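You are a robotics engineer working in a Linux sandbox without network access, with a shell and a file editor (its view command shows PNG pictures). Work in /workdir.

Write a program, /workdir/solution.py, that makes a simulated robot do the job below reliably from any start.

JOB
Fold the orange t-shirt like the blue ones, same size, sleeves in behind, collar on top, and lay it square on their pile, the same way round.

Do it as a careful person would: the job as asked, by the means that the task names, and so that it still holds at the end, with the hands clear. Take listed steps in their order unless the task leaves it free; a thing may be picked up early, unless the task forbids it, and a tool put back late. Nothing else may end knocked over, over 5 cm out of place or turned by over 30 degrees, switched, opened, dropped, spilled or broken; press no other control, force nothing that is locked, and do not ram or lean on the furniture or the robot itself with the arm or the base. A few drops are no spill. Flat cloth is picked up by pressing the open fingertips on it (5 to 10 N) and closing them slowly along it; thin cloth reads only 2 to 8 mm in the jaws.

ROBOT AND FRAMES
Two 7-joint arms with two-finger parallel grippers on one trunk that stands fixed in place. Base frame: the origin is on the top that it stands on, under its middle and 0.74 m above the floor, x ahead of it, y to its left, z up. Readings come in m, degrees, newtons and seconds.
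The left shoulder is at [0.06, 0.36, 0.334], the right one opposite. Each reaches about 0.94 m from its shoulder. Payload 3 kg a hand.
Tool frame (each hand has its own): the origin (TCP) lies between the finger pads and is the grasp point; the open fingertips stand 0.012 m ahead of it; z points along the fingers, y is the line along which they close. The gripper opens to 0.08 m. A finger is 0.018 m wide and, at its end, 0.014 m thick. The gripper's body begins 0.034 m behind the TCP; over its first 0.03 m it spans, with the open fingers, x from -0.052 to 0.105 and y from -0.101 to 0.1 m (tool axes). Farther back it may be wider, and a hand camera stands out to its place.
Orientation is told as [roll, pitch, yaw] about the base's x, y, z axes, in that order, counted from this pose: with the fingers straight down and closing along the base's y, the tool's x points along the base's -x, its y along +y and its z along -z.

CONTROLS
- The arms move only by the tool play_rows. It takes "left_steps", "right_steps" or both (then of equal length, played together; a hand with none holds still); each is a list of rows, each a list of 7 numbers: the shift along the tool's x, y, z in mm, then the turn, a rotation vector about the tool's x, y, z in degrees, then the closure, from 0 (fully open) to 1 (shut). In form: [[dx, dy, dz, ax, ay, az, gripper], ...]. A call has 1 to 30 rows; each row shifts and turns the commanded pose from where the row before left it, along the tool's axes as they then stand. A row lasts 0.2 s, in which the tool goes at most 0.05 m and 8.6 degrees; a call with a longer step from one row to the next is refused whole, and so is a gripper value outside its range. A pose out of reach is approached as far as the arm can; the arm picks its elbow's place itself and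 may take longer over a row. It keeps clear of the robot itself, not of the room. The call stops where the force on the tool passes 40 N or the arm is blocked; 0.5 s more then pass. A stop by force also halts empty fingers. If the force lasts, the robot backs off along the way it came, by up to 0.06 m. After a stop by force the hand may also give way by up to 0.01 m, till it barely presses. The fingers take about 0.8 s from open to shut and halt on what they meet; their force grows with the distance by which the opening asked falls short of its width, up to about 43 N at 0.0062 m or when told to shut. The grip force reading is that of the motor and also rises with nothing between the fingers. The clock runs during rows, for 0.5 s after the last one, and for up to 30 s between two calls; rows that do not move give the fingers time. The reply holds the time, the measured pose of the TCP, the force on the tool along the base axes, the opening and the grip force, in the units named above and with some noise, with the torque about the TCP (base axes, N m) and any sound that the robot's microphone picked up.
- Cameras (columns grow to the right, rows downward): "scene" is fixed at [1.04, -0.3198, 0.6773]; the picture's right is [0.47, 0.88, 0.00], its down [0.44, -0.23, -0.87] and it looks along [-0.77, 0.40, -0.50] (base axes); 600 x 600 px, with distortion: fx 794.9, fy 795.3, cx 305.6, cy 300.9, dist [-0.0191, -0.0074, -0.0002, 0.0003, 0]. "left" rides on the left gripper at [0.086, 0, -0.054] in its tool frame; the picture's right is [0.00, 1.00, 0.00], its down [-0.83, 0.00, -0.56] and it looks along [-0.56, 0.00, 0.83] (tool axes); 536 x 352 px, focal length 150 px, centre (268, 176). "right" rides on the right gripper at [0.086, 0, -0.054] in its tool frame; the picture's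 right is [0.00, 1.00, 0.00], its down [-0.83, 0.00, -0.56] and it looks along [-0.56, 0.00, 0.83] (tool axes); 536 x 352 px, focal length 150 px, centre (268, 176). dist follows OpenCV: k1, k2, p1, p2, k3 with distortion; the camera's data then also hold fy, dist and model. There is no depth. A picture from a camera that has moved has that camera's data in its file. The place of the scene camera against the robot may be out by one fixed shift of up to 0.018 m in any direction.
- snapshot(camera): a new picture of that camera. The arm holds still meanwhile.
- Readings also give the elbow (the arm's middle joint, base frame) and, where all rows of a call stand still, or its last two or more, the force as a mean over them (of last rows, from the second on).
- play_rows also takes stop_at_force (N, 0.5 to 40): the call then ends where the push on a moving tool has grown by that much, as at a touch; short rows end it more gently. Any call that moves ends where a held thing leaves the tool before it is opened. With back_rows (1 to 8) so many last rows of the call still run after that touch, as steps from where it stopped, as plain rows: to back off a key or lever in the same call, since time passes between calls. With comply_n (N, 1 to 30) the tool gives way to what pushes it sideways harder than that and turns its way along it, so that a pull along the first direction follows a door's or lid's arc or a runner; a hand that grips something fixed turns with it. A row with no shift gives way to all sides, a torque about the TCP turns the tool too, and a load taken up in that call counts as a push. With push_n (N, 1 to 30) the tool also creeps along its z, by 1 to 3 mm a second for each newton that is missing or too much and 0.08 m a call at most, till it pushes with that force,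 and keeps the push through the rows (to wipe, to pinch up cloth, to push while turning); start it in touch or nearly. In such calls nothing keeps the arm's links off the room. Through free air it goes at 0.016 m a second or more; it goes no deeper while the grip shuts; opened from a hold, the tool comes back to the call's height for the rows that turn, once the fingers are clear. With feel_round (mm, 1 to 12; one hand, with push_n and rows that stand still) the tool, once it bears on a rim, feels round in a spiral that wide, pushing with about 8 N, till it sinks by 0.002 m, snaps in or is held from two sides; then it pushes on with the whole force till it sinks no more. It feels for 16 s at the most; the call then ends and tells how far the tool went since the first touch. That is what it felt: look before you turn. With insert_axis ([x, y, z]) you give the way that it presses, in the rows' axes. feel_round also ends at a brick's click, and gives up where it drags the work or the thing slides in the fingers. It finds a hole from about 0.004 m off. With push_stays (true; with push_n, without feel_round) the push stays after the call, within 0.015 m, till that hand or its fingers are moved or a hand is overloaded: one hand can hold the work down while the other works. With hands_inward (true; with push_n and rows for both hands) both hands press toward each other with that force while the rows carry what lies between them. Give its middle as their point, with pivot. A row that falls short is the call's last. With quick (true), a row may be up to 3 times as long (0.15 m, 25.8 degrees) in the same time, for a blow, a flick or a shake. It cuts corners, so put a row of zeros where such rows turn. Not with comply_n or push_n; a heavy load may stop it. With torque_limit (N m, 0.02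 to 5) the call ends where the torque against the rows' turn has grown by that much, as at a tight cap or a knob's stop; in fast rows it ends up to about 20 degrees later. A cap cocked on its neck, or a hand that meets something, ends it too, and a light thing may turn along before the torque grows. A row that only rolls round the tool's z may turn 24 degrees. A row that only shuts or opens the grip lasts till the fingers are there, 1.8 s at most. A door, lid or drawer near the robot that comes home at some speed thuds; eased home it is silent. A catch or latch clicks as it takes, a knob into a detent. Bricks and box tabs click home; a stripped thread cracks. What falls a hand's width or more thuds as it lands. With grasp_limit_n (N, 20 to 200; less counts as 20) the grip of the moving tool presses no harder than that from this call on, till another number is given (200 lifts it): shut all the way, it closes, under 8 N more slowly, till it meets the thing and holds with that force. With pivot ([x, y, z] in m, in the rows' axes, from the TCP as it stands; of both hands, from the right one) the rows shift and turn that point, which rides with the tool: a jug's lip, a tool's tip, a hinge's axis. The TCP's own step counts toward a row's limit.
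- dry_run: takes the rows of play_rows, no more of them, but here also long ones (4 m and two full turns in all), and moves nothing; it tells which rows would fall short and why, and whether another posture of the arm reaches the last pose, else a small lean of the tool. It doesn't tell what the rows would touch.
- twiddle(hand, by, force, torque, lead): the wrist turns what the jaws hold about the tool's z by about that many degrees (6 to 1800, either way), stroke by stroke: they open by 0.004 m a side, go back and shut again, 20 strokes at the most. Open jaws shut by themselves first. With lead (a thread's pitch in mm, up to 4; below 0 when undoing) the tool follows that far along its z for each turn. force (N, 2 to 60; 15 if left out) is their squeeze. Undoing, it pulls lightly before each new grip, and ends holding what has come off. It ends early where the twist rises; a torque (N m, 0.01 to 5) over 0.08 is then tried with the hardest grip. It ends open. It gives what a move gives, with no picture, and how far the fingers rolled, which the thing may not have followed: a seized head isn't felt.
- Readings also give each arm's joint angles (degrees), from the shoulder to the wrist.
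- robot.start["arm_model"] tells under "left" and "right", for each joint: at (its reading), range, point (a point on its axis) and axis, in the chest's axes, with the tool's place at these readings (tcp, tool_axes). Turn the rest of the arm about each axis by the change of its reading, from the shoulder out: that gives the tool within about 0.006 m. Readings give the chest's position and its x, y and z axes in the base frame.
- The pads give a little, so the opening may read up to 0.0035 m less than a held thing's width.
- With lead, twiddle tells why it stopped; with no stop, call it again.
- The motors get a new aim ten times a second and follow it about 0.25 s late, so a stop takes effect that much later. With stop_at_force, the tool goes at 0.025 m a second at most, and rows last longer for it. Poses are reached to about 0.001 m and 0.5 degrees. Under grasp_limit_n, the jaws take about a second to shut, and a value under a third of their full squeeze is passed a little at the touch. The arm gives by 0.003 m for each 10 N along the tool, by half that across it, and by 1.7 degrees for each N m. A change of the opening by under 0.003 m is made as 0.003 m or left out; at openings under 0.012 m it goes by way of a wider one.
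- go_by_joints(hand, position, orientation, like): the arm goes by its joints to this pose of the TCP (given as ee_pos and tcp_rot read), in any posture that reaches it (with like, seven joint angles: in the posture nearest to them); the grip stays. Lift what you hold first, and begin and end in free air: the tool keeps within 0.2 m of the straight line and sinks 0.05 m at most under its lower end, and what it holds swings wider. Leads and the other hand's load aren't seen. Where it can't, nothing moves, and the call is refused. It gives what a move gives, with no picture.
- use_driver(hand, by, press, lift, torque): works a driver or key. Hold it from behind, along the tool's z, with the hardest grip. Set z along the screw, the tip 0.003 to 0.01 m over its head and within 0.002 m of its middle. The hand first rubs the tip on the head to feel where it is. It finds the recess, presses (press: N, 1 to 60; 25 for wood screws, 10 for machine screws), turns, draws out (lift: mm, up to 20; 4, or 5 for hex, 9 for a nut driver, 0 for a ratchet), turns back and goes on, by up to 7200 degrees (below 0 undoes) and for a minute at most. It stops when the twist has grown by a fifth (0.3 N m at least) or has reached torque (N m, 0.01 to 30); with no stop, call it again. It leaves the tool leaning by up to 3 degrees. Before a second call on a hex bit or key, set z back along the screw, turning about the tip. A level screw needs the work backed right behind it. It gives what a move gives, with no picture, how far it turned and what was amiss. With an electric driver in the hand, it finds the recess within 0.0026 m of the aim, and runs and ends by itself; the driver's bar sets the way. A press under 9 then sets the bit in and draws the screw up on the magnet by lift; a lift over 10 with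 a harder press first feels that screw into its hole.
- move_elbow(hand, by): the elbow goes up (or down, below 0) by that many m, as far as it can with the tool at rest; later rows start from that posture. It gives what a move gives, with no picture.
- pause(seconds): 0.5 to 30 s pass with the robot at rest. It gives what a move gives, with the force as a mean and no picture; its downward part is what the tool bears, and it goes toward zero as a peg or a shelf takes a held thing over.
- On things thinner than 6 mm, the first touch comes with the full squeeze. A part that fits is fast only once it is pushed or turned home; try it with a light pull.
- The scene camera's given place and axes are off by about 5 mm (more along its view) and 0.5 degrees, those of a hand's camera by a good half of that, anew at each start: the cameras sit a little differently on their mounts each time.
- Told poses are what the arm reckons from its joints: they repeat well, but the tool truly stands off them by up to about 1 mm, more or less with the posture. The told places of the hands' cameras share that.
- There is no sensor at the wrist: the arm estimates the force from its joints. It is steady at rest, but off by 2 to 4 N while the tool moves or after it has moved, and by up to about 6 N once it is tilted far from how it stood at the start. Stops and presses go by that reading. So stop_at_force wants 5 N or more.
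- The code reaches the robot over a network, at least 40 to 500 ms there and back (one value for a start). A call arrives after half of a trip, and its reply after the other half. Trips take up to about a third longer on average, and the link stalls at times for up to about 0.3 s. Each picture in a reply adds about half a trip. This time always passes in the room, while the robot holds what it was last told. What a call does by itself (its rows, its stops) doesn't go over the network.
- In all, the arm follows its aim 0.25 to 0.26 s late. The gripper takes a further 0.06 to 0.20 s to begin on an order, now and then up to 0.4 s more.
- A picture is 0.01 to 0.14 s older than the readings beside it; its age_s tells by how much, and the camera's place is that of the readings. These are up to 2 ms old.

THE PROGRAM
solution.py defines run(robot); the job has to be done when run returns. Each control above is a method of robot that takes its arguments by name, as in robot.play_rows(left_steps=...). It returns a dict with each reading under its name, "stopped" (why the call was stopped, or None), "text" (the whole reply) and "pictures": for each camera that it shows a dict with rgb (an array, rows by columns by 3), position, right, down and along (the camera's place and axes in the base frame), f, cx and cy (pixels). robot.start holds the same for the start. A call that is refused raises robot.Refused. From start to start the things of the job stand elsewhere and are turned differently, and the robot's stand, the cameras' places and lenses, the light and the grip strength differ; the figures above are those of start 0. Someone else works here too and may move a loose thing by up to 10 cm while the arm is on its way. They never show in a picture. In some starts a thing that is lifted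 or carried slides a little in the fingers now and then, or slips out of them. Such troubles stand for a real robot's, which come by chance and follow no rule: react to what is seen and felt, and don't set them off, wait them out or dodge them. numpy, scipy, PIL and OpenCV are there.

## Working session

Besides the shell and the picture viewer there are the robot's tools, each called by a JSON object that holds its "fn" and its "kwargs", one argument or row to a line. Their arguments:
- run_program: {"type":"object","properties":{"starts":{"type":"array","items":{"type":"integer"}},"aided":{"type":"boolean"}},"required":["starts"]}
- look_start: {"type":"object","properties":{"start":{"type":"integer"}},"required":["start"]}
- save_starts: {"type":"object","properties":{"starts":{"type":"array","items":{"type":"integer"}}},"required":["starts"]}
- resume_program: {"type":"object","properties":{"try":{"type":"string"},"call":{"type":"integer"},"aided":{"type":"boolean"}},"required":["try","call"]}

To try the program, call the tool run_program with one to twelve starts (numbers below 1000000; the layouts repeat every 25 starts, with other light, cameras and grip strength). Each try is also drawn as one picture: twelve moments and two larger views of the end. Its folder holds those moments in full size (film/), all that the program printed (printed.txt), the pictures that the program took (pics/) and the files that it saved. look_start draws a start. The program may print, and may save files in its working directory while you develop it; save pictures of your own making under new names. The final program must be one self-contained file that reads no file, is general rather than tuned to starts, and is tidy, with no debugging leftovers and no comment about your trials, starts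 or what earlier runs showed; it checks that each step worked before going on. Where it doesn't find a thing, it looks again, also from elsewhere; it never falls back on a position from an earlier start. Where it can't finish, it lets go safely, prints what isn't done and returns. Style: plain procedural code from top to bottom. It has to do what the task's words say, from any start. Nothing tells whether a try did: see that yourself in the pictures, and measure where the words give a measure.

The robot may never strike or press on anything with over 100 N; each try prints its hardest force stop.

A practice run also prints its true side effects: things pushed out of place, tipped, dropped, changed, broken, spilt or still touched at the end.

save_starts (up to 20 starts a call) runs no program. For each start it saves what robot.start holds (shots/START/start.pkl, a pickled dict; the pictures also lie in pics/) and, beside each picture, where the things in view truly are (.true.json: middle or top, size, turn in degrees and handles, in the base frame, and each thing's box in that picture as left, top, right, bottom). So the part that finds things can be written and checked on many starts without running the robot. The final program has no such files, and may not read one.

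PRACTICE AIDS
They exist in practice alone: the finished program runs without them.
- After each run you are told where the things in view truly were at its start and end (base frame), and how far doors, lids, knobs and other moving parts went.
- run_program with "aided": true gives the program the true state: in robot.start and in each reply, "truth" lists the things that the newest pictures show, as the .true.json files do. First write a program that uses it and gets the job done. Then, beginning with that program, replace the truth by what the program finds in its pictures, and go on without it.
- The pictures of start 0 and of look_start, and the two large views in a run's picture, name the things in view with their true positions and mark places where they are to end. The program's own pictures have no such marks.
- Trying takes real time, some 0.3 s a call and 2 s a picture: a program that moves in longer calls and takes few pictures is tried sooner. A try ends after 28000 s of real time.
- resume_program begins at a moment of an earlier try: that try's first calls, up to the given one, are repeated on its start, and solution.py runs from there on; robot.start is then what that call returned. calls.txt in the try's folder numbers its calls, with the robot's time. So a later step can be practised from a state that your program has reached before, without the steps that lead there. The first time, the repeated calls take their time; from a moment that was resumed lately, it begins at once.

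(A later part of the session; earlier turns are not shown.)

```bash
cd /workdir; cat src/p2_move.py
```

```text
# ---------------------------------------------------------------- moving the arms
# A pose is [x, y, z, yaw, lean toward x, lean toward y, closure]; a stage holds a pose for one or both hands.

def on_table(along, across):
    """Base coordinates of a place along the table from the robot, and across it from the front edge."""
    return place(world["table"], np.stack([across, along], -1))


def closure(opening):
    return 1 - opening / 0.08


def axes(pose):
    lean = Rotation.from_rotvec([-pose[5], pose[4], 0], degrees=True)
    return (lean * Rotation.from_euler("z", pose[3], degrees=True)).as_matrix() @ DOWN


def take_measured_pose(hand):
    turn = Rotation.from_euler("xyz", world["reply"][hand + "_tcp_rot"], degrees=True)
    up = turn.apply([0, 0, 1])
    lean = unit(heading(up)) * np.degrees(np.arccos(min(up[2], 1.0)))
    yaw = heading((Rotation.from_rotvec([lean[1], -lean[0], 0], degrees=True) * turn).apply([1, 0, 0]))
    world[hand] = np.r_[world["reply"][hand + "_ee_pos"], wrap(yaw, world[hand][3]), lean, world[hand][6]]


def arm_line(hand, pose):
    """Hand, flange, wrist and elbow of an arm that keeps its elbow up."""
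    fingers = axes(pose)[:, 2]
    flange = pose[:3] - 0.207 * fingers - SHOULDER[hand]
    out = np.r_[unit(heading(flange)), 0]
    offset = out - (out @ fingers) * fingers
    wrist = flange - 0.088 * offset / np.linalg.norm(offset)
    span = np.linalg.norm(wrist)
    bend = np.arccos(np.clip((0.3266 ** 2 + span ** 2 - 0.3928 ** 2) / (2 * 0.3266 * span), -1, 1))
    tilt = np.arctan2(wrist @ out, wrist[2]) - bend
    elbow = 0.3266 * (np.sin(tilt) * out + [0, 0, np.cos(tilt)])
    return SHOULDER[hand] + np.array([flange + 0.03 * fingers, flange, wrist, elbow])


def behind(elbow):
    """How far the left elbow stands behind its shoulder, toward the wall."""
    return (elbow - SHOULDER["left"])[:2] @ unit(world["table"][2])


def room(hand, pose):
    """How far the arm is from being folded up or stretched, and the left elbow from the wall behind it."""
    wrist, elbow = arm_line(hand, pose)[2:]
    span = np.linalg.norm(wrist - SHOULDER[hand])
    return min(span - 0.25, 0.70 - span, 0.09 - behind(elbow) if hand == "left" else 1)


def between_arms(stage):
    """The least distance between the middle lines of both arms, less what the thick forearms need more."""
    lines = [arm_line(hand, stage[hand]) for hand in HANDS]
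    left, right = (np.vstack([line[:2], np.linspace(line[2], line[3], 9)]) for line in lines)
    more = np.r_[0, 0, np.full(9, FOREARM)]
    return np.min(np.linalg.norm(left[:, None] - right, axis=-1) - more[:, None] - more)


def lowest(pose, opening=0.055):
    """The lowest height of the TCP at which neither fingers nor hand bear on the table or the pile."""
    tips = [(x, y, 0.012) for x in (-0.009, 0.009) for y in np.linspace(-1, 1, 5) * (opening / 2 + 0.016)]
    parts = np.vstack([tips, UNDERSIDE]) @ axes(pose).T
    over_pile = off_pile(pose[:2] + parts[:, :2]) < 0.012 if "pile" in world else 0
    return np.max(PILE_TOP * over_pile - parts[:, 2]) + 0.0015


def reaching(hand, xy, z, yaw, grip=1, lean=(0, 0)):
    """The pose at this place, clear of the pile, that leans no more than the arm needs."""
    out = np.asarray(xy) - SHOULDER[hand][:2]
    way = unit(heading(out)) * (1 if np.linalg.norm(out) < 0.6 else -1)
    poses = [np.r_[xy, z, yaw, lean + more * way, grip] for more in range(0, 52, 2)]
    pose = next((pose for pose in poses if room(hand, pose) >= 0), max(poses, key=lambda pose: room(hand, pose)))
    return changed(pose, z=max(z, lowest(pose) + 0.006))


def eased(stage):
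    """The stage with the hands leaning no more than it takes to reach and to keep the arms apart."""
    start = {hand: reaching(hand, pose[:2], pose[2], pose[3], pose[6], pose[4:6]) for hand, pose in stage.items()}
    if len(stage) == 1 or between_arms(start) > APART:
        return start

    def leaning(leans):
        return {hand: np.r_[pose[:4], lean, pose[6]] for hand, lean in zip(HANDS, leans.reshape(2, 2)) for pose in [start[hand]]}

    def faults(leans):
        poses = leaning(leans)
        lacking = [APART + 0.003 - between_arms(poses)] + [-room(hand, pose) for hand, pose in poses.items()]
        lacking += [lowest(pose) + 0.003 - pose[2] for pose in poses.values()]
        return np.r_[(leans - np.r_[stage["left"][4:6], stage["right"][4:6]]) / 30, 300 * np.maximum(lacking, 0)]

    poses = leaning(optimize.least_squares(faults, np.r_[start["left"][4:6], start["right"][4:6]], x_scale=10, max_nfev=25).x)
    return {hand: changed(pose, z=max(pose[2], lowest(pose) + 0.002)) for hand, pose in poses.items()}


def changed(pose, xy=None, z=None, grip=None):
    return np.r_[pose[:2] if xy is None else xy, pose[2] if z is None else z, pose[3:6], pose[6] if grip is None else grip]


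def as_rows(path):
    steps = {}
    for hand in path[0]:
        poses = [world[hand]] + [stage[hand] for stage in path]
        steps[hand + "_steps"] = [
            np.r_[1000 * axes(old).T @ (new - old)[:3], Rotation.from_matrix(axes(old).T @ axes(new)).as_rotvec(degrees=True),
                  np.clip(new[6], 0, 1)].tolist() for old, new in zip(poses, poses[1:])]
    return steps


def divide(stages, step):
    """The stages cut into rows, and the number of the stage that each row belongs to."""
    now = {hand: world[hand] for hand in HANDS if any(hand in stage for stage in stages)}
    path, owners = [], []
    for number, stage in enumerate(stages):
        change = {hand: stage.get(hand, now[hand]) - now[hand] for hand in now}
        count = max(max(np.linalg.norm(c[:3]) / step, (abs(c[3]) + np.linalg.norm(c[4:6])) / 8.4) for c in change.values())
        count = max(1, int(np.ceil(count)))
        path += [{hand: now[hand] + change[hand] * (k + 1) / count for hand in now} for k in range(count)]
        owners += [number] * count
        now = path[-1]
    return path, owners


def in_reach(stages):
    path = divide(stages, 0.2)[0]
    path = path[(len(path) - 1) % 2::2] if len(path) > 30 else path
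    try:
        text = world["robot"].dry_run(**as_rows(path[:30]))["text"]
    except world["robot"].Refused:
        return False
    log("dry", text[:230])  # DEBUG
    return "fall short" not in text


def safe_rows(path):
    """How many of these rows may be played in one go without the left elbow nearing the wall."""
    if "left" not in path[0]:
        return len(path)
    back = np.array([behind(arm_line("left", stage["left"])[3]) for stage in [world] + path])
    back += max(0, behind(world["reply"]["left_elbow"]) - back[0])
    for count in range(len(path)):
        if back[count + 1] > max(0.175, back[0]) or (count >= 4 and back[count + 1] > max(0.125, back[count])):
            return count
    return len(path)


def move(stages, step=0.045):
    """Go through the stages in straight lines, as nearly as the arms can; tell whether the last was reached."""
    robot, lifted = world["robot"], False
    while stages:
        path, owners = divide(stages, step)
        count = safe_rows(path[:30])
        if count == 0 and not lifted and world["reply"]["left_joint angles"][3] < 168:
            world["reply"], lifted = robot.move_elbow(hand="left", by=0.2), True
            log("ELBOW", world["reply"]["left_elbow"], world["reply"]["left_joint angles"])  # DEBUG
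            continue
        if count == 0:
            log("SKIP stage for elbow")  # DEBUG
            stages = stages[1:]
            if not stages:
                return False
            continue
        reply = world["reply"] = robot.play_rows(**as_rows(path[:count]))
        world.update(path[count - 1])
        log("move t", reply["clock"], *[(h[0], reply[h + "_ee_pos"], np.round(world[h][3:6]).tolist(), reply[h + "_wrist_force"], reply[h + "_opening"]) for h in path[0]], "elb %.2f/%.2f" % (reply["left_elbow"][1] - reply["left_elbow"][0], 0.3 + 1.414 * behind(arm_line("left", world["left"])[3])), "j", *[np.round(reply[h + "_joint angles"]).astype(int)[[0, 2, 6]].tolist() for h in HANDS], "ap %.3f" % between_arms(world), [l for l in reply["text"].split("\n") if not l.startswith(("left_", "right_", "chest", "clock", "left joints", "right joints", "hardest", "stops so"))])  # DEBUG
        astray = max(np.linalg.norm(reply[hand + "_ee_pos"] - world[hand][:3]) for hand in path[0])
        if reply["stopped"] or "out of reach" in reply["text"] or astray > 0.012:
            for hand in path[0]:
                take_measured_pose(hand)
            last = min(range(count), key=lambda k: sum(np.linalg.norm((path[k][h] - world[h])[:3]) for h in path[0]))
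            stages = stages[owners[last] + 1:]
            if not stages or max(np.linalg.norm(reply[hand + "_wrist_force"]) for hand in HANDS) > 25:
                return False
        else:
            stages = stages[owners[count]:] if count < len(path) else []
    return True


def rise(height=0.12):
    low = [hand for hand in HANDS if world[hand][2] < height]
    if low:
        move([{hand: raised(hand, world[hand], height) for hand in low}])


def photo(hand):
    picture = dict(world["robot"].snapshot(camera=hand)["pictures"][hand])
    picture["opening"] = world["reply"][hand + "_opening"]
    world["n"] = world.get("n", 0) + 1  # DEBUG
    pickle.dump({"pic": picture, "table": world["table"], "pile": world.get("pile")}, open("v%03d_%s_%s.pkl" % (world["n"], hand, world.get("tag", "")), "wb"))  # DEBUG
    log("photo", world["n"], hand, world.get("tag", ""))  # DEBUG
    return picture


def scene(tag):  # DEBUG
    world["n"] = world.get("n", 0) + 1  # DEBUG
    pickle.dump({"pic": dict(world["robot"].snapshot(camera="scene")["pictures"]["scene"])}, open("v%03d_scene_%s.pkl" % (world["n"], tag), "wb"))  # DEBUG
# DEBUG
# DEBUG
def step_aside(hand):
    """Take the hand out of the other's way and view, and unwind its shoulder there if that has become twisted."""
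    along, across, turn = (0.74, 0.29, 225) if hand == "left" else (0.05, -0.17, 45)
    pose = reaching(hand, on_table(along, across), 0.33, world["table"][2] - turn, 0)
    if np.linalg.norm(pose - world[hand]) > 0.01:
        move([{hand: pose}])
    reply = world["reply"]
    joints = reply[hand + "_joint angles"]
    if abs(joints[0] - joints[2]) > 80:
        try:
            world["reply"] = world["robot"].go_by_joints(
                hand=hand, position=reply[hand + "_ee_pos"], orientation=reply[hand + "_tcp_rot"],
                like=[0, 0, 0, joints[3], 0, 60, joints[6]])
            take_measured_pose(hand)
        except world["robot"].Refused:
            pass
        log("UNWIND", hand, joints, world["reply"][hand + "_joint angles"], world["reply"]["stopped"])  # DEBUG


def look(hand, xy, height):
    """A picture from this height straight above xy, or from as near to that as the arm gets."""
    yaw = world["table"][2] - (0 if hand == "right" else 225)
    for share in np.linspace(0, 1, 11):
        spot = xy + share * (on_table(0.35, 0.15) - xy)
        pose = np.r_[spot + 0.062 * unit(yaw), height - 0.08, yaw, 20 * unit(yaw), 0]
        if room(hand, pose) >= 0:
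            break
    rise()
    step_aside("left" if hand == "right" else "right")
    joints = world["reply"][hand + "_joint angles"]
    if abs(joints[0] - joints[2]) > 110:
        step_aside(hand)
    move([{hand: pose}])
    return photo(hand)


def look_at_pile():
    """Find the pile anew; tell whether it was found."""
    spots = [world["pile"]["frame"][:2]] if "pile" in world else []
    for spot in spots + [on_table(along, 0.25) for along in (0.55, 0.7, 0.4)]:
        for _ in range(2):
            picture = look("left", spot, 0.4)
            pile = find_pile(picture)
            if pile and np.linalg.norm(pile["frame"][:2] - spot) < 0.08:
                world["pile"] = pile
                log("pile", pile["frame"], pile["length"], pile["width"])  # DEBUG
                return True
            rgb, seen = redraw(picture, PILE_TOP)
            blue = largest(is_blue(rgb) & seen)
            if area(blue) < 0.003:
                break
            spot = GRID[blue].mean(0)
    return False


def look_at_shirt(spot, height=0.5, thickness=0.004):
    """The shirt seen whole from above: first from over spot, then from elsewhere; None if it is not found."""
    for spot in [spot] + [on_table(along, 0.22) for along in (0.3, 0.5, 0.15)]:
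        for _ in range(2):
            shirt = find_shirt(look("right", spot, height), thickness)
            if shirt is None:
                break
            if shirt["whole"]:
                return shirt
            spot, height = GRID[shirt["mask"]].mean(0), 0.53
    return None


# ---------------------------------------------------------------- touching the cloth

def touch_poses(hand, spots, yaw, opening, leans=(0, 10, -10, 20), turns=(0, 20, -20)):
    """The poses, best first, in which both fingertips would bear on the table or both on top of the pile."""
    found = []
    for (rank, xy), turn, lean in itertools.product(enumerate(spots), turns, leans):
        pose = np.r_[xy, 0, yaw + turn, lean * unit(yaw + turn), closure(opening)]
        pose[2] = lowest(pose, opening)
        on_top = off_pile(xy + np.outer([1, -1], unit(yaw + turn + 90)) * (opening / 2 + 0.007)).max() < -0.008
        if pose[2] - PILE_TOP * on_top > 0.017 or local(world["table"], xy)[0] < 0.008 or np.linalg.norm(xy) < 0.08:
            continue
        if min(room(hand, pose), room(hand, changed(pose, z=pose[2] + 0.04))) > -0.004:
            found.append((rank + abs(turn) / 15 + abs(lean) / 12, pose))
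    return [pose for _, pose in sorted(found, key=lambda entry: entry[0])]


def raised(hand, pose, z):
    return reaching(hand, pose[:2], z, pose[3], pose[6], pose[4:6])


def come_over(options):
    """Bring the hands over the first of their touch poses that the arms can reach together, and give these."""
    pairs = sorted(itertools.product(*(enumerate(poses) for poses in options.values())), key=lambda pair: sum(k for k, _ in pair))
    pairs = (dict(zip(options, (pose for _, pose in pair))) for pair in pairs[:2000])
    pairs = list(itertools.islice((pair for pair in pairs if len(pair) == 1 or between_arms(pair) > APART), 12))
    if not pairs:
        return None
    rise()
    for hand in HANDS:
        if hand not in options:
            step_aside(hand)
    high = eased({hand: changed(pose, z=0.17) for hand, pose in pairs[0].items()})
    for hand in HANDS[::-1]:
        if hand in high:
            move([{hand: high[hand]}])
    for low in pairs:
        over = eased({hand: changed(pose, z=pose[2] + 0.09) for hand, pose in low.items()})
        if in_reach([over, low]):
            return low if move([over]) else None
    return None


def press(low, force, thickness):
    """Sink in small steps till each hand bears on the cloth with this force or is at its lowest."""
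    move([{hand: changed(pose, z=pose[2] + thickness + above) for hand, pose in low.items()} for above in (0.035, 0.02, 0.01)])
    free = {hand: world["reply"][hand + "_wrist_force"][2] for hand in low}
    left_to_go = {hand: world["reply"][hand + "_ee_pos"][2] - pose[2] for hand, pose in low.items()}
    sink = {hand: left_to_go[hand] - thickness for hand in low}
    while sink:
        move([{hand: changed(world[hand], z=world[hand][2] - by) for hand, by in sink.items()}], step=0.005)
        left_to_go = {hand: left_to_go[hand] - by for hand, by in sink.items()}
        sink = {hand: min(0.002, rest) for hand, rest in left_to_go.items()
                if rest > 0.0005 and world["reply"][hand + "_wrist_force"][2] - free[hand] < force}
        if world["reply"]["stopped"]:
            sink = {hand: by for hand, by in sink.items() if hand + " hand" not in world["reply"]["text"]}


def holding(hands):
    return all(world["reply"][hand + "_opening"] > 0.0009 for hand in hands)


def let_go(opening=0.05):
    shut = [hand for hand in HANDS if world[hand][6] > closure(opening)]
    if shut:
        move([{hand: changed(world[hand], grip=closure(opening)) for hand in shut}])


def still_there(shirt, low):
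    """Whether the hands over their spots see the cloth as it was seen before."""
    for hand, pose in low.items():
        rgb, seen = redraw(photo(hand), surface(GRID) + 0.006)
        near = seen & (np.linalg.norm(GRID - pose[:2], axis=-1) < 0.045)
        now, before = is_orange(rgb) & near, shirt["mask"] & near
        log("still there", hand, float((now & before).sum() / max(1, (now | before).sum())))  # DEBUG
        if (now & before).sum() < 0.5 * (now | before).sum():
            return False
    return True


def pinch(low, thickness=0.003):
    """Pick up the cloth under the hands; where one gets none, let go again and tell so."""
    press(low, 4.0, thickness)
    for _ in range(3):
        if move([{hand: changed(world[hand], grip=1) for hand in low}]):
            break
        move([{hand: changed(world[hand], z=world[hand][2] + 0.001, grip=closure(0.03)) for hand in low}])
    if holding(low) and all(world["reply"][hand + "_opening"] < 0.025 for hand in low):
        return True
    let_go()
    return False


def slide(low, ways, thickness):
    """Press the open hands on the cloth and push it along their ways (hand: list of (xy, yaw))."""
    press(low, 3.0, thickness)
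    stages = [{hand: np.r_[xy, world[hand][2], yaw, world[hand][4:]] for hand, (xy, yaw) in zip(ways, goals)}
              for goals in zip(*ways.values())]
    move(stages, step=0.02)


def both(middle, along, gap, z, splay=(0, 0)):
    """A stage with the shut hands gap apart round middle; along is the heading from the right to the left."""
    return eased({"left": np.r_[middle + gap / 2 * unit(along), z, along - 180, splay[0] * unit(along), 1],
                  "right": np.r_[middle - gap / 2 * unit(along), z, along, -splay[1] * unit(along), 1]})


def carry(frame, gap, way, splay=(0, 0), step=0.035):
    """Take both hands along a way of points (a, z) on the axis of a frame, the left hand on the frame's right."""
    points = np.vstack([along_path(way, step - 0.001), way[-1]])[1:]
    return move([both(place(frame, (a, 0)), frame[2] - 90, gap, z, splay) for a, z in points], step=0.045)
```

```bash
cd /workdir; cat src/p3_spread.py src/p4_fold.py src/p9_run.py
```

```text
# ---------------------------------------------------------------- spreading the shirt

def free_lane(reach, across):
    """How far along the table a thing may lie that reaches so far toward the pile at these places across it."""
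    along = np.arange(0.1, 0.33 + reach, 0.005)
    blocked = off_pile(on_table(*np.meshgrid(along, across))).min(0) <= 0
    return along[np.argmax(blocked)] - reach if blocked.any() else 0.33


def hands_for(first, second):
    """The two places as (right hand's, left hand's), or None if the arms would have to cross."""
    for right, left in ((first, second), (second, first)):
        if 8 < heading(left - right) < 165 and np.linalg.norm(left - right) > 0.2:
            return right, left
    return None


def choose_corners(shirt, flat, held):
    """Pairs of corners to lift the shirt by, best first, each with the kind of hold that it gives."""
    rim, across = outline(shirt["mask"]), world["table"][2]
    choices = []
    if flat is not None:
        ab = local(flat, rim)
        hem = {side: rim[np.argmax(side * ab[:, 1] - ab[:, 0])] for side in (1, -1)}
        facing = flat[2] if shirt["print"] is not None else flat[2] + 180
        if abs(wrap(facing - across)) < 45:
            side = 1 if abs(wrap(flat[2] - across)) < 90 else -1
            choices.append((3, hem[side], rim[np.argmax(side * ab[:, 1] + 0.6 * ab[:, 0])], "side"))
        choices.append((2, hem[1], hem[-1], "hem"))
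    for first, second in itertools.combinations(corners(shirt["mask"]), 2):
        score = hem_score(shirt, first, second)
        if held is not None and local(world["table"], [first, second])[:, 0].min() < held:
            score -= 0.3
        if score > 0.66 and area(shirt["mask"]) > 0.05:
            choices.append((1 + score, first, second, "hem"))
        choices.append((np.linalg.norm(second - first), first, second, "tips"))
    choices.sort(key=lambda choice: -choice[0])
    log("choices", *[np.r_[c[0], c[1], c[2]] for c in choices[:3]])  # DEBUG
    return [(*hands_for(first, second), hold) for _, first, second, hold in choices if hands_for(first, second)]


def corner_poses(shirt, right, left, inset):
    options = {}
    for hand, corner, other in (("left", left, right), ("right", right, left)):
        spots = [pinch_spot(shirt["mask"], corner, other, inset + more) for more in (0, 0.01, 0.02)]
        options[hand] = touch_poses(hand, spots, heading(left - right) - 180 * (hand == "left"), 0.055)
    return options


def push_into_the_open(shirt):
    """Slide the shirt toward the place where both hands get at it best."""
    depth = depth_in(shirt["mask"]) - 1 * (off_pile(GRID) < 0.06)
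    spot = GRID[np.unravel_index(np.argmax(depth), depth.shape)]
    shift = on_table(free_lane(0.18, (0.05, 0.15, 0.25)), 0.17) - GRID[shirt["mask"]].mean(0)
    shift *= min(1, 0.12 / np.linalg.norm(shift))
    low = come_over({"right": touch_poses("right", [spot], 90, 0.06, (0,))})
    if low:
        slide(low, {"right": [(spot + shift, low["right"][3])]}, 0.016)


def stretch(middle, along, gap, z):
    """Draw the hands apart till the cloth between them is just taut; give their distance."""
    def pull():
        return (np.array(world["reply"]["right_wrist_force"]) - world["reply"]["left_wrist_force"])[:2] @ unit(along)

    slack = np.clip(pull(), -2, 2)
    while gap < 0.5 and holding(HANDS):
        gap += 0.016
        if not move([both(middle, along, gap, z)]):
            break
        log("pull", gap, pull() - slack)  # DEBUG
        if pull() - slack > 6:
            return gap - 0.008
    return gap


def lay_out(hold):
    """Lift what the hands hold, pull it taut and trail it across the table to the front edge.

    Held by two tips, the shirt only needs to show its lower end, which is laid beside the pile.
    """
    across = world["table"][2]
    gap = max(0.2, np.linalg.norm((world["left"] - world["right"])[:2]) - 0.005)
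    middle, high = on_table(0.27, 0.2), 0.5
    rise(0.13)
    move([both(middle, across - 90, gap, high)])
    gap = stretch(middle, across - 90, gap, high)
    scene("hang")  # DEBUG
    if hold == "tips":
        lane = max(free_lane(0.21, (0.1, 0.15, 0.2, 0.25)), gap / 2 + 0.02)
        way = [(0.31, 0.47), (0.28, 0.4), (0.15, 0.27), (0.05, 0.19), (0.075, 0.13), (0.07, 0.07)]
    else:
        lane = max(free_lane(0.26, (0.3, 0.35, 0.4)), 0.295, gap / 2 + 0.13)
        way = [(0.465, 0.46), (0.405, 0.39), (0.23, 0.205), (0.045, 0.021)]
    frame = np.r_[on_table(lane, 0), across]
    log("lane", float(lane), hold, gap)  # DEBUG
    move([both(place(frame, (way[0][0], 0)), across - 90, gap, way[0][1])])
    scene("start")  # DEBUG
    carry(frame, gap, way)
    let_go()


def spread():
    """Lay the shirt flat on its front with the hem at the table's edge; give what is seen and its frame."""
    held, inset, pushed = None, 0.021, False
    for _ in range(10):
        world["tag"] = "spread"  # DEBUG
        shirt = look_at_shirt(on_table(0.29, 0.23))
        if shirt is None:
            return None
        frame, agreed = fit_flat(shirt["mask"])
        log("shirt", area(shirt["mask"]), shirt["print"], frame, float(agreed))  # DEBUG
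        flat = frame if agreed > 0.8 else None
        if flat is not None and shirt["print"] is None and abs(wrap(frame[2] - world["table"][2])) < 20:
            return shirt, frame
        if world.get("lays", 0) >= LAYS: return None  # DEBUG
        for right, left, hold in choose_corners(shirt, flat, held)[:5 if pushed else 1]:
            low = come_over(corner_poses(shirt, right, left, inset))
            log("spots", right, left, hold, low)  # DEBUG
            if low:
                break
        else:
            push_into_the_open(shirt)
            pushed = True
            continue
        world["tag"] = "raw_hover"  # DEBUG
        if not still_there(shirt, low):
            continue
        if pinch(low):
            lay_out(hold)
            held, inset, pushed = None if hold == "hem" else 0.1, 0.021, False
            world["lays"] = world.get("lays", 0) + 1  # DEBUG
        else:
            inset += 0.01
    return None


# ---------------------------------------------------------------- folding

def sleeve_tip(mask, frame, side):
    """The place (a, b) of the shirt's outermost point on this side, above its waist."""
    ab = local(frame, outline(mask))
    ab = ab[ab[:, 0] > 0.18]
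    return ab[np.argmax(side * ab[:, 1])]


def side_poses(mask, frame, side):
    """Touch poses for the left hand on the sleeve's end and the right one on the hem's corner."""
    tip, sleeve, hem = sleeve_tip(mask, frame, side), [], []
    for inset, share in sorted(itertools.product((0.02, 0.035, 0.05, 0.065), (0.5, 0.25, 0.8)), key=lambda p: p[0] + abs(p[1] - 0.5) / 9):
        b = tip[1] - side * inset
        sleeve.append((np.interp(share, (0, 1), span(mask, frame, b, 0.23, 0.42)), b))
    for inset in (0.013, 0.023, 0.033):
        b = side * (side_at(mask, frame, 0.035, side) - inset)
        hem.append((span(mask, frame, b - side * 0.015, -0.04, 0.1)[0] + 0.025, b))
    sleeve, hem = ([place(frame, ab) for ab in spots if np.isfinite(ab).all()] for spots in (sleeve, hem))
    return {"left": touch_poses("left", sleeve, frame[2] - 180, 0.04, turns=(0, 20, -20, -45, -70)),
            "right": touch_poses("right", hem, frame[2], 0.04)}


def fold_side(shirt, frame, side, line):
    """Turn sleeve and side over onto the back, about a line this far from the shirt's middle."""
    low = come_over(side_poses(shirt["mask"], frame, side))
    log("side", side, line, low)  # DEBUG
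    if low is None or not pinch(low):
        return False
    stages = []
    for turn in np.linspace(0, np.pi, 11)[1:]:
        stage = {}
        for hand, pose in low.items():
            a, b = local(frame, pose[:2])
            radius = side * b - line - SIDE_SHORT
            z = pose[2] + (0.021 - pose[2]) * turn / np.pi + 0.8 * radius * np.sin(turn)
            stage[hand] = reaching(hand, place(frame, (a, b - side * radius * (1 - np.cos(turn)))), z, pose[3])
        stages.append(stage)
    move(stages)
    held = holding(HANDS)
    let_go(0.04)
    return held


def draw_in(frame, line, by):
    """Slide the shirt toward the robot with both hands on its folded side."""
    spots = {"left": place(frame, (0.28, 0.04 - line)), "right": place(frame, (0.085, 0.04 - line))}
    low = come_over({"left": touch_poses("left", [spots["left"]], frame[2] - 180, 0.04),
                     "right": touch_poses("right", [spots["right"]], frame[2], 0.04)})
    if low:
        shift = by * unit(world["table"][2] + 90)
        slide(low, {hand: [(pose[:2] + shift, pose[3])] for hand, pose in low.items()}, 0.005)


def fold_sides(shirt, frame):
    """Fold both sides in to the pile's width, the near one first; give what is seen then, or None."""
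    line = world["pile"]["width"] / 2
    if not fold_side(shirt, frame, -1, line):
        return None
    wanted = np.clip(min(free_lane(0.2, (0.02, 0.06)), free_lane(0.15, (0.1, 0.2, 0.3, 0.4))), 0.17, 0.2)
    by = local(world["table"], place(frame, (0.2, 0)))[1] - wanted
    for _ in range(3):
        draw_in(frame, line, by)
        world["tag"] = "near"  # DEBUG
        shirt = look_at_shirt(place(frame, (0.21, -by)), 0.45)
        if shirt is None:
            return None
        frame, agreed = fit_flat(shirt["mask"], [frame[2]], (1,))
        near = [side_at(shirt["mask"], frame, a, -1) for a in (0.04, 0.12, 0.2, 0.28, 0.36)]
        lane = local(world["table"], place(frame, (0.2, 0)))[1]
        log("near edge", np.array(near), frame, float(agreed), "lane", lane, float(wanted), "tip", sleeve_tip(shirt["mask"], frame, 1))  # DEBUG
        if lane < wanted + 0.025 and all(side_poses(shirt["mask"], frame, 1).values()):
            break
        by = max(lane - wanted, 0.025)
    if not fold_side(shirt, frame, 1, (3 * line - np.mean(near)) / 2):
        return None
    world["tag"] = "strip"  # DEBUG
    return look_at_shirt(place(frame, (0.21, 0)), 0.45, 0.008)


def end_poses(mask, frame, width, inset, opening):
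    """Touch poses for both hands on the corners at the low end of a frame's axis, which lies amid the cloth."""
    options = {}
    for hand, side in zip(HANDS, (1, -1) if 0 < wrap(frame[2] - 90) else (-1, 1)):
        b = side * max(0.066, width / 2 - 0.022)
        spots = [place(frame, (span(mask, frame, b, -0.26, 0)[0] + inset + more, b)) for more in (0, 0.01, 0.02)]
        yaw = wrap(frame[2] - 90) % 180 - 180 * (hand == "left")
        options[hand] = touch_poses(hand, spots, yaw, opening, (-6, -3, -9, 0, -12, 6), (0,))
    return options


def grasp_frame():
    """The frame between the hands, with the left one on its right, their distance and their outward leans."""
    line = (world["left"] - world["right"])[:2]
    splay = world["left"][4:6] @ unit(heading(line)), -world["right"][4:6] @ unit(heading(line))
    return np.r_[(world["left"] + world["right"])[:2] / 2, heading(line) + 90], np.linalg.norm(line), splay


def fold_in_half(strip):
    """Bring the hem up to the shoulders; give what is seen then, or None."""
    frame, length, width = box(strip["mask"], world["table"][2])
    log("strip", frame, length, width, area(strip["mask"]) / length / width, np.array([[side_at(strip["mask"], frame, a, s) for a in (-0.18, -0.1, 0, 0.08, 0.15)] for s in (-1, 1)]))  # DEBUG
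    low = come_over(end_poses(strip["mask"], frame, width, 0.003, 0.05))
    log("half", low)  # DEBUG
    if low is None or not pinch(low, 0.005):
        return None
    hem, gap, splay = grasp_frame()
    hem[2] = frame[2]
    carry(hem, gap, [(0, 0.02), (-0.01, 0.1), (-0.02, 0.2)], splay)
    world["tag"] = "raw_up"  # DEBUG
    rgb, seen = redraw(photo("left"), 0.008)
    cloth = largest(is_orange(rgb) & seen & (np.abs(local(hem, GRID)[..., 1]) < 0.15))
    if not holding(HANDS) or not cloth.any():
        carry(hem, gap, [(-0.02, 0.2), (0, 0.04)], splay)
        let_go()
        return None
    top = local(hem, GRID[cloth])[:, 0].max()
    end = top - max(0.04, 2 * world["pile"]["length"] - length + HALF_SHORT)
    log("top", top, end)  # DEBUG
    carry(hem, gap, [(-0.02, 0.2), (end - 0.19, 0.185), (end - 0.09, 0.125), (end - 0.025, 0.065), (end, 0.035)], splay, 0.03)
    let_go(0.04)
    world["tag"] = "packet"  # DEBUG
    return look_at_shirt(place(hem, (top - 0.11, 0)), 0.38, 0.015)


def turn_packet(packet):
    """Slide and turn the packet till its folded end lies ready for both hands; give what is seen and its frame."""
    frame = box(packet["mask"], world["table"][2])[0]
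    goal = np.r_[on_table(0.25, 0.19), world["table"][2] - 100]
    while off_pile(goal[:2]) < 0.165 and local(world["table"], goal[:2])[1] > 0.15:
        goal[:2] += 0.005 * unit(world["table"][2] + 90)
    for _ in range(3):
        turn = wrap(goal[2] - frame[2], -90)
        log("packet", frame, box(packet["mask"], frame[2])[1:], "goal", goal, turn)  # DEBUG
        if abs(turn) < 30 and np.linalg.norm(frame[:2] - goal[:2]) < 0.04:
            return packet, frame
        yaw = wrap(2 * (frame[2] + 90), 2 * (140 - turn / 2)) / 2
        low = come_over({"right": touch_poses("right", [frame[:2]], yaw, 0.08, (0,))[:1]})
        if low is None:
            return None
        slide(low, {"right": [(goal[:2], low["right"][3]), (goal[:2], low["right"][3] + turn)]}, 0.016)
        world["tag"] = "turned"  # DEBUG
        packet = look_at_shirt(goal[:2], 0.38, 0.015)
        if packet is None:
            return None
        frame = box(packet["mask"], frame[2] + 0.88 * turn)[0]
    return None


def onto_pile(fold, gap, splay):
    """Carry the hanging packet to the pile's collar end, turning it on the way, and trail it toward the front."""
    pile = world["pile"]["frame"].copy()
    pile[2] = wrap(pile[2], world["table"][2])
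    start, goal = np.r_[fold[:2], wrap(fold[2], 180)], np.r_[place(pile, (-0.04, 0)), pile[2]]
    move([both(frame[:2], frame[2] - 90, gap, 0.32, splay) for frame in np.linspace(start, goal, 9)])
    way = np.array([(-0.04, 0.275), (0.125, 0.255), (0.13, 0.225), (0.095, 0.18), (-0.045, 0.055), (-0.082, 0.03)]) + [0, PILE_TOP]
    carry(pile, gap, way[:2], splay)
    scene("over")  # DEBUG
    carry(pile, gap, way[1:], splay)


def stack(packet, frame):
    """Lift the packet by its folded end and lay it on the pile, collar first, so that it turns face up."""
    low = come_over(end_poses(packet["mask"], frame, box(packet["mask"], frame[2])[2], 0.007, 0.06))
    log("stack", low)  # DEBUG
    if low is None or not pinch(low, 0.009):
        return False
    fold, gap, splay = grasp_frame()
    gap += 0.004
    carry(fold, gap, [(0, 0.02), (0, 0.08), (-0.05, 0.17), (-0.08, 0.28)], splay, 0.045)
    onto_pile(grasp_frame()[0], gap, splay)
    let_go(0.04)
    return True


def begin(robot):
    """Take stock of the hands, the table and the pile; tell whether both of these were found."""
    world.clear()
    world.update(robot=robot, reply=robot.start, table=np.array([0.0, 0.0, 135.0]))
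    if "left_ee_pos" not in robot.start: world["reply"] = robot.pause(seconds=0.5)  # DEBUG
    for hand, yaw in zip(HANDS, (-90, 90)):
        world[hand] = np.r_[0, 0, 0, yaw, 0, 0, max(0, closure(world["reply"][hand + "_opening"]))]
        take_measured_pose(hand)
    world["table"] = np.r_[0.388 * unit(-45), 135]
    table = find_table(look("right", on_table(0.29, 0.23), 0.5))
    log("table", table)
    world["table"] = table
    return look_at_pile()


LAYS = 4
SIDE_SHORT = 0.007
HALF_SHORT = 0.025
def run(robot):
    begin(robot)
    flat = spread()
    strip = flat and fold_sides(*flat)
    packet = strip and fold_in_half(strip)
    turned = packet and turn_packet(packet)
    if turned and stack(*turned):
        world["tag"] = "end"
        end = find_shirt(look("left", world["pile"]["frame"][:2], 0.4), 0.012)
        f, l, w = box(end["mask"], world["pile"]["frame"][2])
        log("END", local(world["pile"]["frame"], f[:2]), f[2] - world["pile"]["frame"][2], l, w)
```

```bash
cd /workdir; cat src/x2.py src/x1.py; cat dev/layouts.py dev/mk.py dev/brief.sh dev/mv.sh dev/close.py dev/sheet.py; sed -n 1,80p dev/ik.py; ls runs | tail -30
```

```text
LAYOUTS = {0: ([0.373, 0.261], 66.0), 1: ([0.495, 0.166], 50.0), 4: ([0.542, 0.295], 17.0), 6: ([0.498, 0.292], 39.0), 7: ([0.665, 0.395], 38.0), 8: ([0.356, 0.254], 35.0), 12: ([0.464, 0.347], 20.0), 15: ([0.529, 0.412], 72.0), 16: ([0.578, 0.286], 81.0), 17: ([0.537, 0.408], 16.0)}
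def scene(tag): pass
def run(robot):
    world.clear()
    world.update(robot=robot, reply=robot.start, table=np.r_[0.388 * unit(-45), 135])
    for hand, yaw in zip(HANDS, (-90, 90)):
        world[hand] = np.r_[0, 0, 0, yaw, 0, 0, 0]
        take_measured_pose(hand)
    for k, (p, t) in LAYOUTS.items():
        world["pile"] = dict(frame=np.r_[p, t + 90], length=0.229, width=0.189)
        log("LAYOUT", k)
        st = both(on_table(0.2, 0.19), 128, 0.136, 0.28, (6, 6))
        move([{"right": st["right"]}]); move([{"left": st["left"]}])
        onto_pile(grasp_frame()[0], 0.136, (6, 6))
        log("back")
        rise(0.14)
        step_aside("right"); step_aside("left")
def run(robot):
    resume(robot)
    world["tag"] = "packet"
    packet = find_shirt(photo("right"), 0.015)
    frame, length, width = box(packet["mask"], world["table"][2])
    spot = place(frame, (span(packet["mask"], frame, 0, -0.2, 0)[0] + 0.007, 0))
    yaw = frame[2] - 90 - 180
    low = come_over({"left": touch_poses("left", [spot], yaw + 0, 0.06, (0,), (0,))})
    log(low)
    pinch(low, 0.009)
    move([{"left": reaching("left", spot + a * unit(frame[2]), z, yaw)} for a, z in ((0, 0.02), (0, 0.08), (0.05, 0.17), (0.05, 0.31))])
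    scene("lift")
    pile = world["pile"]["frame"].copy()
    yaw = wrap(pile[2] - 90, 45)
    way = np.array([(0.135, 0.27), (0.13, 0.225), (0.095, 0.18), (-0.045, 0.055), (-0.082, 0.03)]) + [0, PILE_TOP]
    move([{"left": reaching("left", on_table(0.4, 0.2), 0.32, yaw)}])
    scene("turned")
    move([{"left": reaching("left", place(pile, (a, 0)), z, yaw)} for a, z in way], 0.035)
    let_go(0.04)
    finish()
LAYOUTS = {0: ([0.247, -0.043], [0.373, 0.261], 66.0), 1: ([0.253, 0.049], [0.495, 0.166], 50.0), 2: ([0.292, 0.068], [0.539, 0.322], 72.0), 3: ([0.282, 0.07], [0.506, 0.346], 69.0), 4: ([0.372, 0.044], [0.542, 0.295], 17.0), 5: ([0.332, 0.093], [0.565, 0.317], 17.0), 6: ([0.302, 0.087], [0.498, 0.292], 39.0), 7: ([0.428, 0.144], [0.665, 0.395], 38.0), 8: ([0.27, -0.017], [0.356, 0.254], 35.0), 9: ([0.291, 0.047], [0.535, 0.321], 71.0), 10: ([0.379, 0.113], [0.531, 0.388], 56.0), 11: ([0.268, -0.036], [0.481, 0.207], 46.0), 12: ([0.221, 0.063], [0.464, 0.347], 20.0), 13: ([0.424, 0.089], [0.619, 0.354], 40.0), 14: ([0.375, 0.05], [0.59, 0.297], 45.0), 15: ([0.331, 0.115], [0.529, 0.412], 72.0), 16: ([0.363, 0.163], [0.578, 0.286], 81.0), 17: ([0.31, 0.085], [0.537, 0.408], 16.0), 18: ([0.204, 0.0], [0.472, 0.183], 42.0), 19: ([0.315, 0.08], [0.542, 0.285], 49.0), 20: ([0.304, -0.027], [0.515, 0.321], 52.0), 21: ([0.247, 0.047], [0.45, 0.21], 61.0), 22: ([0.275, -0.012], [0.449, 0.184], 65.0), 23: ([0.278, 0.087], [0.525, 0.366], 49.0), 24: ([0.335, 0.102], [0.562, 0.275], 57.0)}
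import sys,pickle,glob,subprocess,numpy as np
# mk.py RUNDIR tag expfile : builds solution.py for a resume; prints the call number of that picture
d,tag,exp=sys.argv[1:4]; k=int(sys.argv[4]) if len(sys.argv)>4 else 0
f=sorted(glob.glob(f'/workdir/runs/{d}/v*{tag}.pkl'))[k]; D=pickle.load(open(f,'rb')); n=int(f.split('/v')[-1][:3])
snaps=[l.split()[0] for l in open(f'/workdir/runs/{d}/calls.txt') if 'snapshot' in l]
p=D['pile']
head=f'''
def resume(robot):
    world.clear()
    world.update(robot=robot, reply=robot.pause(seconds=0.5), table=np.array({D['table'].tolist()}))
    world["pile"] = dict(frame=np.array({p['frame'].tolist()}), length={float(p['length'])}, width={float(p['width'])})
    for hand, yaw in zip(HANDS, (-90, 90)):
        world[hand] = np.r_[0, 0, 0, yaw, 0, 0, max(0, closure(world["reply"][hand + "_opening"]))]
        take_measured_pose(hand)


def finish():
    world["tag"] = "end"
    picture = look("left", world["pile"]["frame"][:2], 0.4)
    rgb, seen = redraw(picture, 0.052)
    f, l, w = box(largest(is_orange(rgb) & seen), world["pile"]["frame"][2])
    log("END", local(world["pile"]["frame"], f[:2]), f[2] - world["pile"]["frame"][2], l, w)
    for t in world["robot"].snapshot(camera="left").get("truth", []):
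        log("TRUTH", t)

'''
open('/workdir/src/_exp.py','w').write(head+open('/workdir/src/'+exp).read())
subprocess.run(['/workdir/src/build.sh','_exp.py']); print(f,'call',snaps[n-1])
#!/bin/bash
# brief.sh RUN regex [starts]
run=$1; rx=$2; shift 2
for d in $( [ $# -gt 0 ] && for s in "$@"; do echo runs/${run}_start$s; done || ls -dv runs/${run}_start* ); do echo "== ${d##*_}"; grep -E "$rx" $d/log.txt | sed 's/np.float64//g' | cut -c1-${W:-170}; done
#!/bin/bash
sed -E 's/, \[-?[0-9.]+, -?[0-9.]+, -?[0-9.]+\], ([0-9.]+)\)/)/g; s/\.0([],])/\1/g; s/([0-9]\.[0-9]{2})[0-9]+([],])/\1\2/g; s/move t //; s/, /,/g; s/ \[\]$//; s/out of reach,approached as far as the arm can//; s/'"'"'//g' | cut -c1-${W:-250}
import sys,os,re,pickle
sys.path.insert(0,'/workdir/dev')
from viz import *
# close.py run tagregex size cols [starts] : close-ups centred on the orange (maps) or crops (scene)
run,rx,size,mc=sys.argv[1],sys.argv[2],int(sys.argv[3]),int(sys.argv[4])
dirs=[f'/workdir/runs/{run}_start{s}' for s in sys.argv[5:]] or sorted(glob.glob(f'/workdir/runs/{run}_start*'),key=lambda d:int(d.split('start')[-1]))
H=float(os.environ.get('H',0.17)); ims=[]
for d in dirs:
    fs=[f for f in sorted(glob.glob(d+'/v*.pkl')) if re.search(rx,os.path.basename(f))]
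    if os.environ.get('SEL'): fs=eval('fs[%s]'%os.environ['SEL'])
    row=[]
    for f in fs:
        D=pickle.load(open(f,'rb')); p=D['pic']
        if 'scene' in f or 'raw' in f:
            c=[int(x) for x in os.environ.get('CROP','0,600,0,600').split(',')]
            im=p['rgb'][...,::-1]
            if 'scene' in f: im=im[c[2]:c[3],c[0]:c[1]]
            im=cv2.resize(im,(size,int(size*im.shape[0]/im.shape[1])),interpolation=cv2.INTER_AREA)
        else:
            end='end' in f; z=0.055 if end else 0.01
            if end: O,T=D['pile']['frame'][:2],D['pile']['frame'][2]
            else:
                T=135; big=frame(p,np.array([0.35,0.05]),T,-0.35,0.35,0.35,0.005,z,0).astype(float)
                m=(big[...,2]>1.35*big[...,1])&(big[...,2]>1.9*big[...,0]); r,c=np.nonzero(m)
                O=np.array([0.35,0.05])+(0.35-(r.min()+r.max())/2*0.005)*unit(135)+((c.min()+c.max())/2*0.005-0.35)*unit(45)
            res=2*H/size; im=np.ascontiguousarray(frame(p,O,T,-H,H,H,res,z,0))
            if end:
                w,l=0.189/2/res,0.229/2/res; cv2.rectangle(im,(int(size/2-w),int(size/2-l)),(int(size/2+w),int(size/2+l)),(255,255,255),1)
        im=np.ascontiguousarray(im); cv2.putText(im,d.split('_')[-1][5:]+' '+os.path.basename(f)[1:-4],(4,14),0,0.45,(255,255,255),1); row.append(im)
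    if not os.environ.get('FLOW') and row:
        while len(row)%mc: row.append(np.zeros_like(row[0]))
    ims+=row
cv2.imwrite('/workdir/my/a.png',tile(ims,mc))
import sys,os,re
sys.path.insert(0,'/workdir/dev')
from viz import *
# usage: sheet.py run tagregex res [maxcols] [starts...]  -> my/a.png ; one row per start; table frame (up = away from edge, right = +u)
run,rx,res=sys.argv[1],sys.argv[2],float(sys.argv[3]); mc=int(sys.argv[4]) if len(sys.argv)>4 else 4
u0,u1,v0,v1=[float(x) for x in os.environ.get('WIN','0.0,0.66,-0.43,0.15').split(',')]
dirs=[f'/workdir/runs/{run}_start{s}' for s in sys.argv[5:]] or sorted(glob.glob(f'/workdir/runs/{run}_start*'),key=lambda d:int(d.split('start')[-1]))
ims=[]
for d in dirs:
    fs=[f for f in sorted(glob.glob(d+'/v*.pkl')) if re.search(rx,os.path.basename(f))]
    sel=os.environ.get('SEL')
    if sel: fs=eval('fs[%s]'%sel)
    row=[]
    for f in fs:
        p=load(f); w=int((u1-u0)/res)
        if 'raw' in f or 'scene' in f:
            im=p['rgb'][...,::-1]; im=cv2.resize(im,(w,int(w*im.shape[0]/im.shape[1])),interpolation=cv2.INTER_AREA)
        else:
            O=(u0+u1)/2*unit(45); im=frame(p,O,135,v0,v1,(u1-u0)/2,res,float(os.environ.get('Z',0.004)),0)
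            for gu in np.arange(np.ceil(u0/0.1)*0.1,u1,0.1):
                for gv in np.arange(np.ceil(v0/0.1)*0.1,v1,0.1):
                    cv2.drawMarker(im,(int(round((gu-u0)/res)),int(round((v1-gv)/res))),(255,255,255),cv2.MARKER_CROSS,5,1)
        im=np.ascontiguousarray(im); cv2.putText(im,d.split('_')[-1][5:]+' '+os.path.basename(f)[1:-4],(4,14),0,0.45,(255,255,255),1); row.append(im)
    if not os.environ.get('FLOW') and row:
        while len(row)%mc: row.append(np.zeros_like(row[0]))
    ims+=row
cv2.imwrite('/workdir/my/a.png',tile(ims,mc))
import numpy as np, pickle
from scipy.spatial.transform import Rotation as Rot
def fk(m,q):
    R=np.eye(3); t=np.zeros(3); ax=[]; pt=[]
    for a,p,q0,qi in zip(np.array(m['axis']),np.array(m['point']),m['at'],q):
        a=a/np.linalg.norm(a)
        ax.append(R@a); pt.append(R@p+t)
        Ri=Rot.from_rotvec(a*np.radians(qi-q0)).as_matrix()
        t=R@(p-Ri@p)+t; R=R@Ri
    tcp=R@np.array(m['tcp'])+t
    T=R@np.array(m['tool_axes']).T
    J=np.array([np.r_[np.cross(a,tcp-p),a] for a,p in zip(ax,pt)]).T
    return tcp+[0,0,0.334],T,J,np.array(pt)+[0,0,0.334]
def track(m,q,p,R,n=10,w=None,null=None):
    q=np.array(q,float)
    p0,R0,_,_=fk(m,q)
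    rv=Rot.from_matrix(R@R0.T).as_rotvec()
    w=np.ones(7) if w is None else w
    for i in list(range(1,n+1))+[n,n]:
        pc,Rc,J,_=fk(m,q)
        e=np.r_[p0+(p-p0)*i/n-pc,Rot.from_matrix(Rot.from_rotvec(rv*i/n).as_matrix()@R0@Rc.T).as_rotvec()]
        q+=np.degrees(w*np.linalg.lstsq(J*w,e,rcond=None)[0])
    return q
028_start8
029_start10
029_start13
029_start14
029_start15
029_start17
029_start7
030_start0
030_start1
030_start12
030_start18
030_start4
030_start8
031_start0
031_start1
031_start12
031_start4
031_start6
031_start7
032_start0
032_start1
032_start12
032_start18
032_start4
032_start6
033_start12
034_start12
035_start12
036_start12
037_start11
```

```bash
cd /workdir; awk '/^LAYOUT 0/,/^LAYOUT 1$/' runs/037_start11/log.txt | W=260 dev/mv.sh | head -30; echo; awk '/^LAYOUT 8/,/^LAYOUT 12/' runs/037_start11/log.txt | W=260 dev/mv.sh | head -24
```

```text
LAYOUT 0
4.1 (r,[0.32,-0.05,0.27],[128,7,-9]) elb 0.26/0.27 j [4,4,8] [35,11,-96] ap 0.384
6.7 (l,[0.23,0.05,0.28],[-52,-3,-1]) elb 0.46/0.43 j [36,26,-2] [35,11,-95] ap 0.175
11.3 (l,[0.43,0.30,0.31],[-114,3,9]) (r,[0.38,0.18,0.31],[66,-2,-10]) elb 0.44/0.38 j [30,-25,-104] [33,27,-5] ap 0.175
13.8 (l,[0.31,0.36,0.30],[-114,11,17]) (r,[0.25,0.23,0.30],[66,-2,-8]) elb 0.58/0.43 j [20,-30,-109] [42,31,10] ap 0.175
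ELBOW [-0.10,0.37,0.61] [-0.1,-45.5,-10.2,161.6,8.4,77,-123.4]
16.2 (l,[0.28,0.37,0.29],[-114,19,13]) (r,[0.23,0.24,0.29],[66,-1,-13]) elb 0.48/0.43 j [-1,-9,-122] [43,32,12] ap 0.175
19.9 (l,[0.28,0.37,0.29],[-114,3,9]) (r,[0.23,0.24,0.29],[66,-2,-9]) elb 0.57/0.14 j [19,-29,-108] [43,32,12] ap 0.175 [the left forearm leant on something,up to 119 N,stopped in row 1 (left hand): the arm was blocked (forearm on something outside); the comman
22.9 (l,[0.28,0.37,0.29],[-114,3,9]) (r,[0.23,0.24,0.29],[66,-2,-9]) elb 0.57/0.14 j [19,-30,-107] [43,32,12] ap 0.175 [the left forearm leant on something,up to 99 N,stopped in row 1 (left hand): the arm was blocked (forearm on something outside); the command
25.0 (l,[0.28,0.37,0.29],[-114,3,9]) (r,[0.23,0.24,0.29],[66,-2,-9]) elb 0.57/0.14 j [19,-30,-107] [43,32,12] ap 0.175 [the left forearm leant on something,up to 99 N,stopped in row 1 (left hand): the arm was blocked (forearm on something outside); the command
27.1 (l,[0.28,0.38,0.29],[-114,3,9]) (r,[0.22,0.24,0.29],[66,-2,-9]) elb 0.57/0.14 j [20,-31,-106] [43,32,12] ap 0.175 [the left forearm leant on something,up to 249 N,stopped in row 1 (left hand): the arm was blocked (forearm on something outside); the comman
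30.8 (l,[0.28,0.38,0.29],[-114,3,9]) (r,[0.22,0.25,0.29],[66,-2,-9]) elb 0.57/0.14 j [20,-31,-106] [44,32,12] ap 0.175 [the left forearm leant on something,up to 112 N,stopped in row 1 (left hand): the arm was blocked (forearm on something outside); the comman
32.9 (l,[0.28,0.38,0.29],[-114,3,9]) (r,[0.22,0.25,0.29],[66,-2,-9]) elb 0.57/0.14 j [20,-32,-105] [44,32,12] ap 0.175 [the left forearm leant on something,up to 89 N,stopped in row 1 (left hand): the arm was blocked (forearm on something outside); the command
34.7 (l,[0.28,0.38,0.29],[-114,3,9]) (r,[0.22,0.25,0.29],[66,-2,-9]) elb 0.57/0.14 j [20,-32,-105] [44,32,12] ap 0.175 [the left forearm leant on something,up to 75 N,stopped in row 1 (left hand): the arm was blocked (forearm on something outside); the command
36.8 (l,[0.28,0.39,0.28],[-114,3,9]) (r,[0.22,0.25,0.29],[66,-2,-9]) elb 0.57/0.14 j [20,-32,-104] [44,32,12] ap 0.175 [the left forearm leant on something,up to 87 N,stopped in row 1 (left hand): the arm was blocked (forearm on something outside); the command
38.9 (l,[0.28,0.39,0.28],[-114,3,9]) (r,[0.22,0.25,0.29],[66,-2,-9]) elb 0.57/0.14 j [21,-33,-104] [44,32,12] ap 0.175 [the left forearm leant on something,up to 91 N,stopped in row 1 (left hand): the arm was blocked (forearm on something outside); the command
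42.5 (l,[0.28,0.39,0.28],[-114,3,9]) (r,[0.22,0.25,0.29],[66,-2,-9]) elb 0.57/0.14 j [21,-34,-103] [44,32,12] ap 0.175 [the left forearm leant on something,up to 113 N,stopped in row 1 (left hand): the arm was blocked (forearm on something outside); the comman
back
46.9 (r,[0.43,-0.35,0.33],[90,0,0]) elb 0.57/0.40 j [21,-34,-103] [16,-14,-83] ap 0.645
49.1 (l,[0.59,0.45,0.33],[-90,-0,0]) elb 0.24/0.24 j [29,-39,-100] [16,-14,-83] ap 0.695
LAYOUT 1

LAYOUT 8
157.9 (r,[0.32,-0.05,0.28],[128,7,-9]) elb 0.24/0.24 j [22,-32,-100] [23,22,-99] ap 0.484
160.9 (l,[0.23,0.05,0.28],[-52,-3,-1]) elb 0.45/0.43 j [41,20,2] [23,22,-99] ap 0.175
162.2 (l,[0.24,0.05,0.30],[-145,8,11]) (r,[0.32,-0.05,0.32],[35,-7,-15]) elb 0.45/0.36 j [40,20,2] [24,19,-101] ap 0.175 [left hand : row 1 (row 1: the arm would meet the other arm; short by 0.014 m and 2.0 degrees)]
166.9 (l,[0.43,0.25,0.32],[-145,8,11]) (r,[0.32,0.18,0.32],[35,-7,-15]) elb 0.43/0.36 j [48,-36,-127] [6,59,34] ap 0.175
170.1 (l,[0.34,0.38,0.29],[-145,12,17]) (r,[0.23,0.30,0.29],[35,-5,-27]) elb 0.58/0.38 j [29,-39,-138] [27,51,58] ap 0.175 [the left forearm leant on something,up to 98 N,stopped in row 5 (left hand): the arm was blocked (forearm on something outside); the com
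173.4 (l,[0.45,0.22,0.07],[-145,10,10]) (r,[0.34,0.14,0.07],[35,-9,-11]) elb 0.06/0.11 j [61,-42,-165] [30,27,64] ap 0.175
back
174.4 (l,[0.45,0.22,0.14],[-145,10,10]) (r,[0.34,0.14,0.14],[35,-9,-11]) elb 0.17/0.18 j [67,-50,-149] [22,36,55] ap 0.175
177.8 (r,[0.43,-0.35,0.33],[90,0,0]) elb 0.17/0.18 j [67,-50,-149] [-10,9,-95] ap 0.625
180.3 (l,[0.59,0.45,0.33],[-90,0,0]) elb 0.25/0.24 j [52,-62,-99] [-10,9,-94] ap 0.695
UNWIND left [52.1,-1.9,-61.7,119.7,-1.9,61.3,-98.6] [36.5,-1.4,-46.2,119.9,-1.3,61,-99.2] None
LAYOUT 12
```

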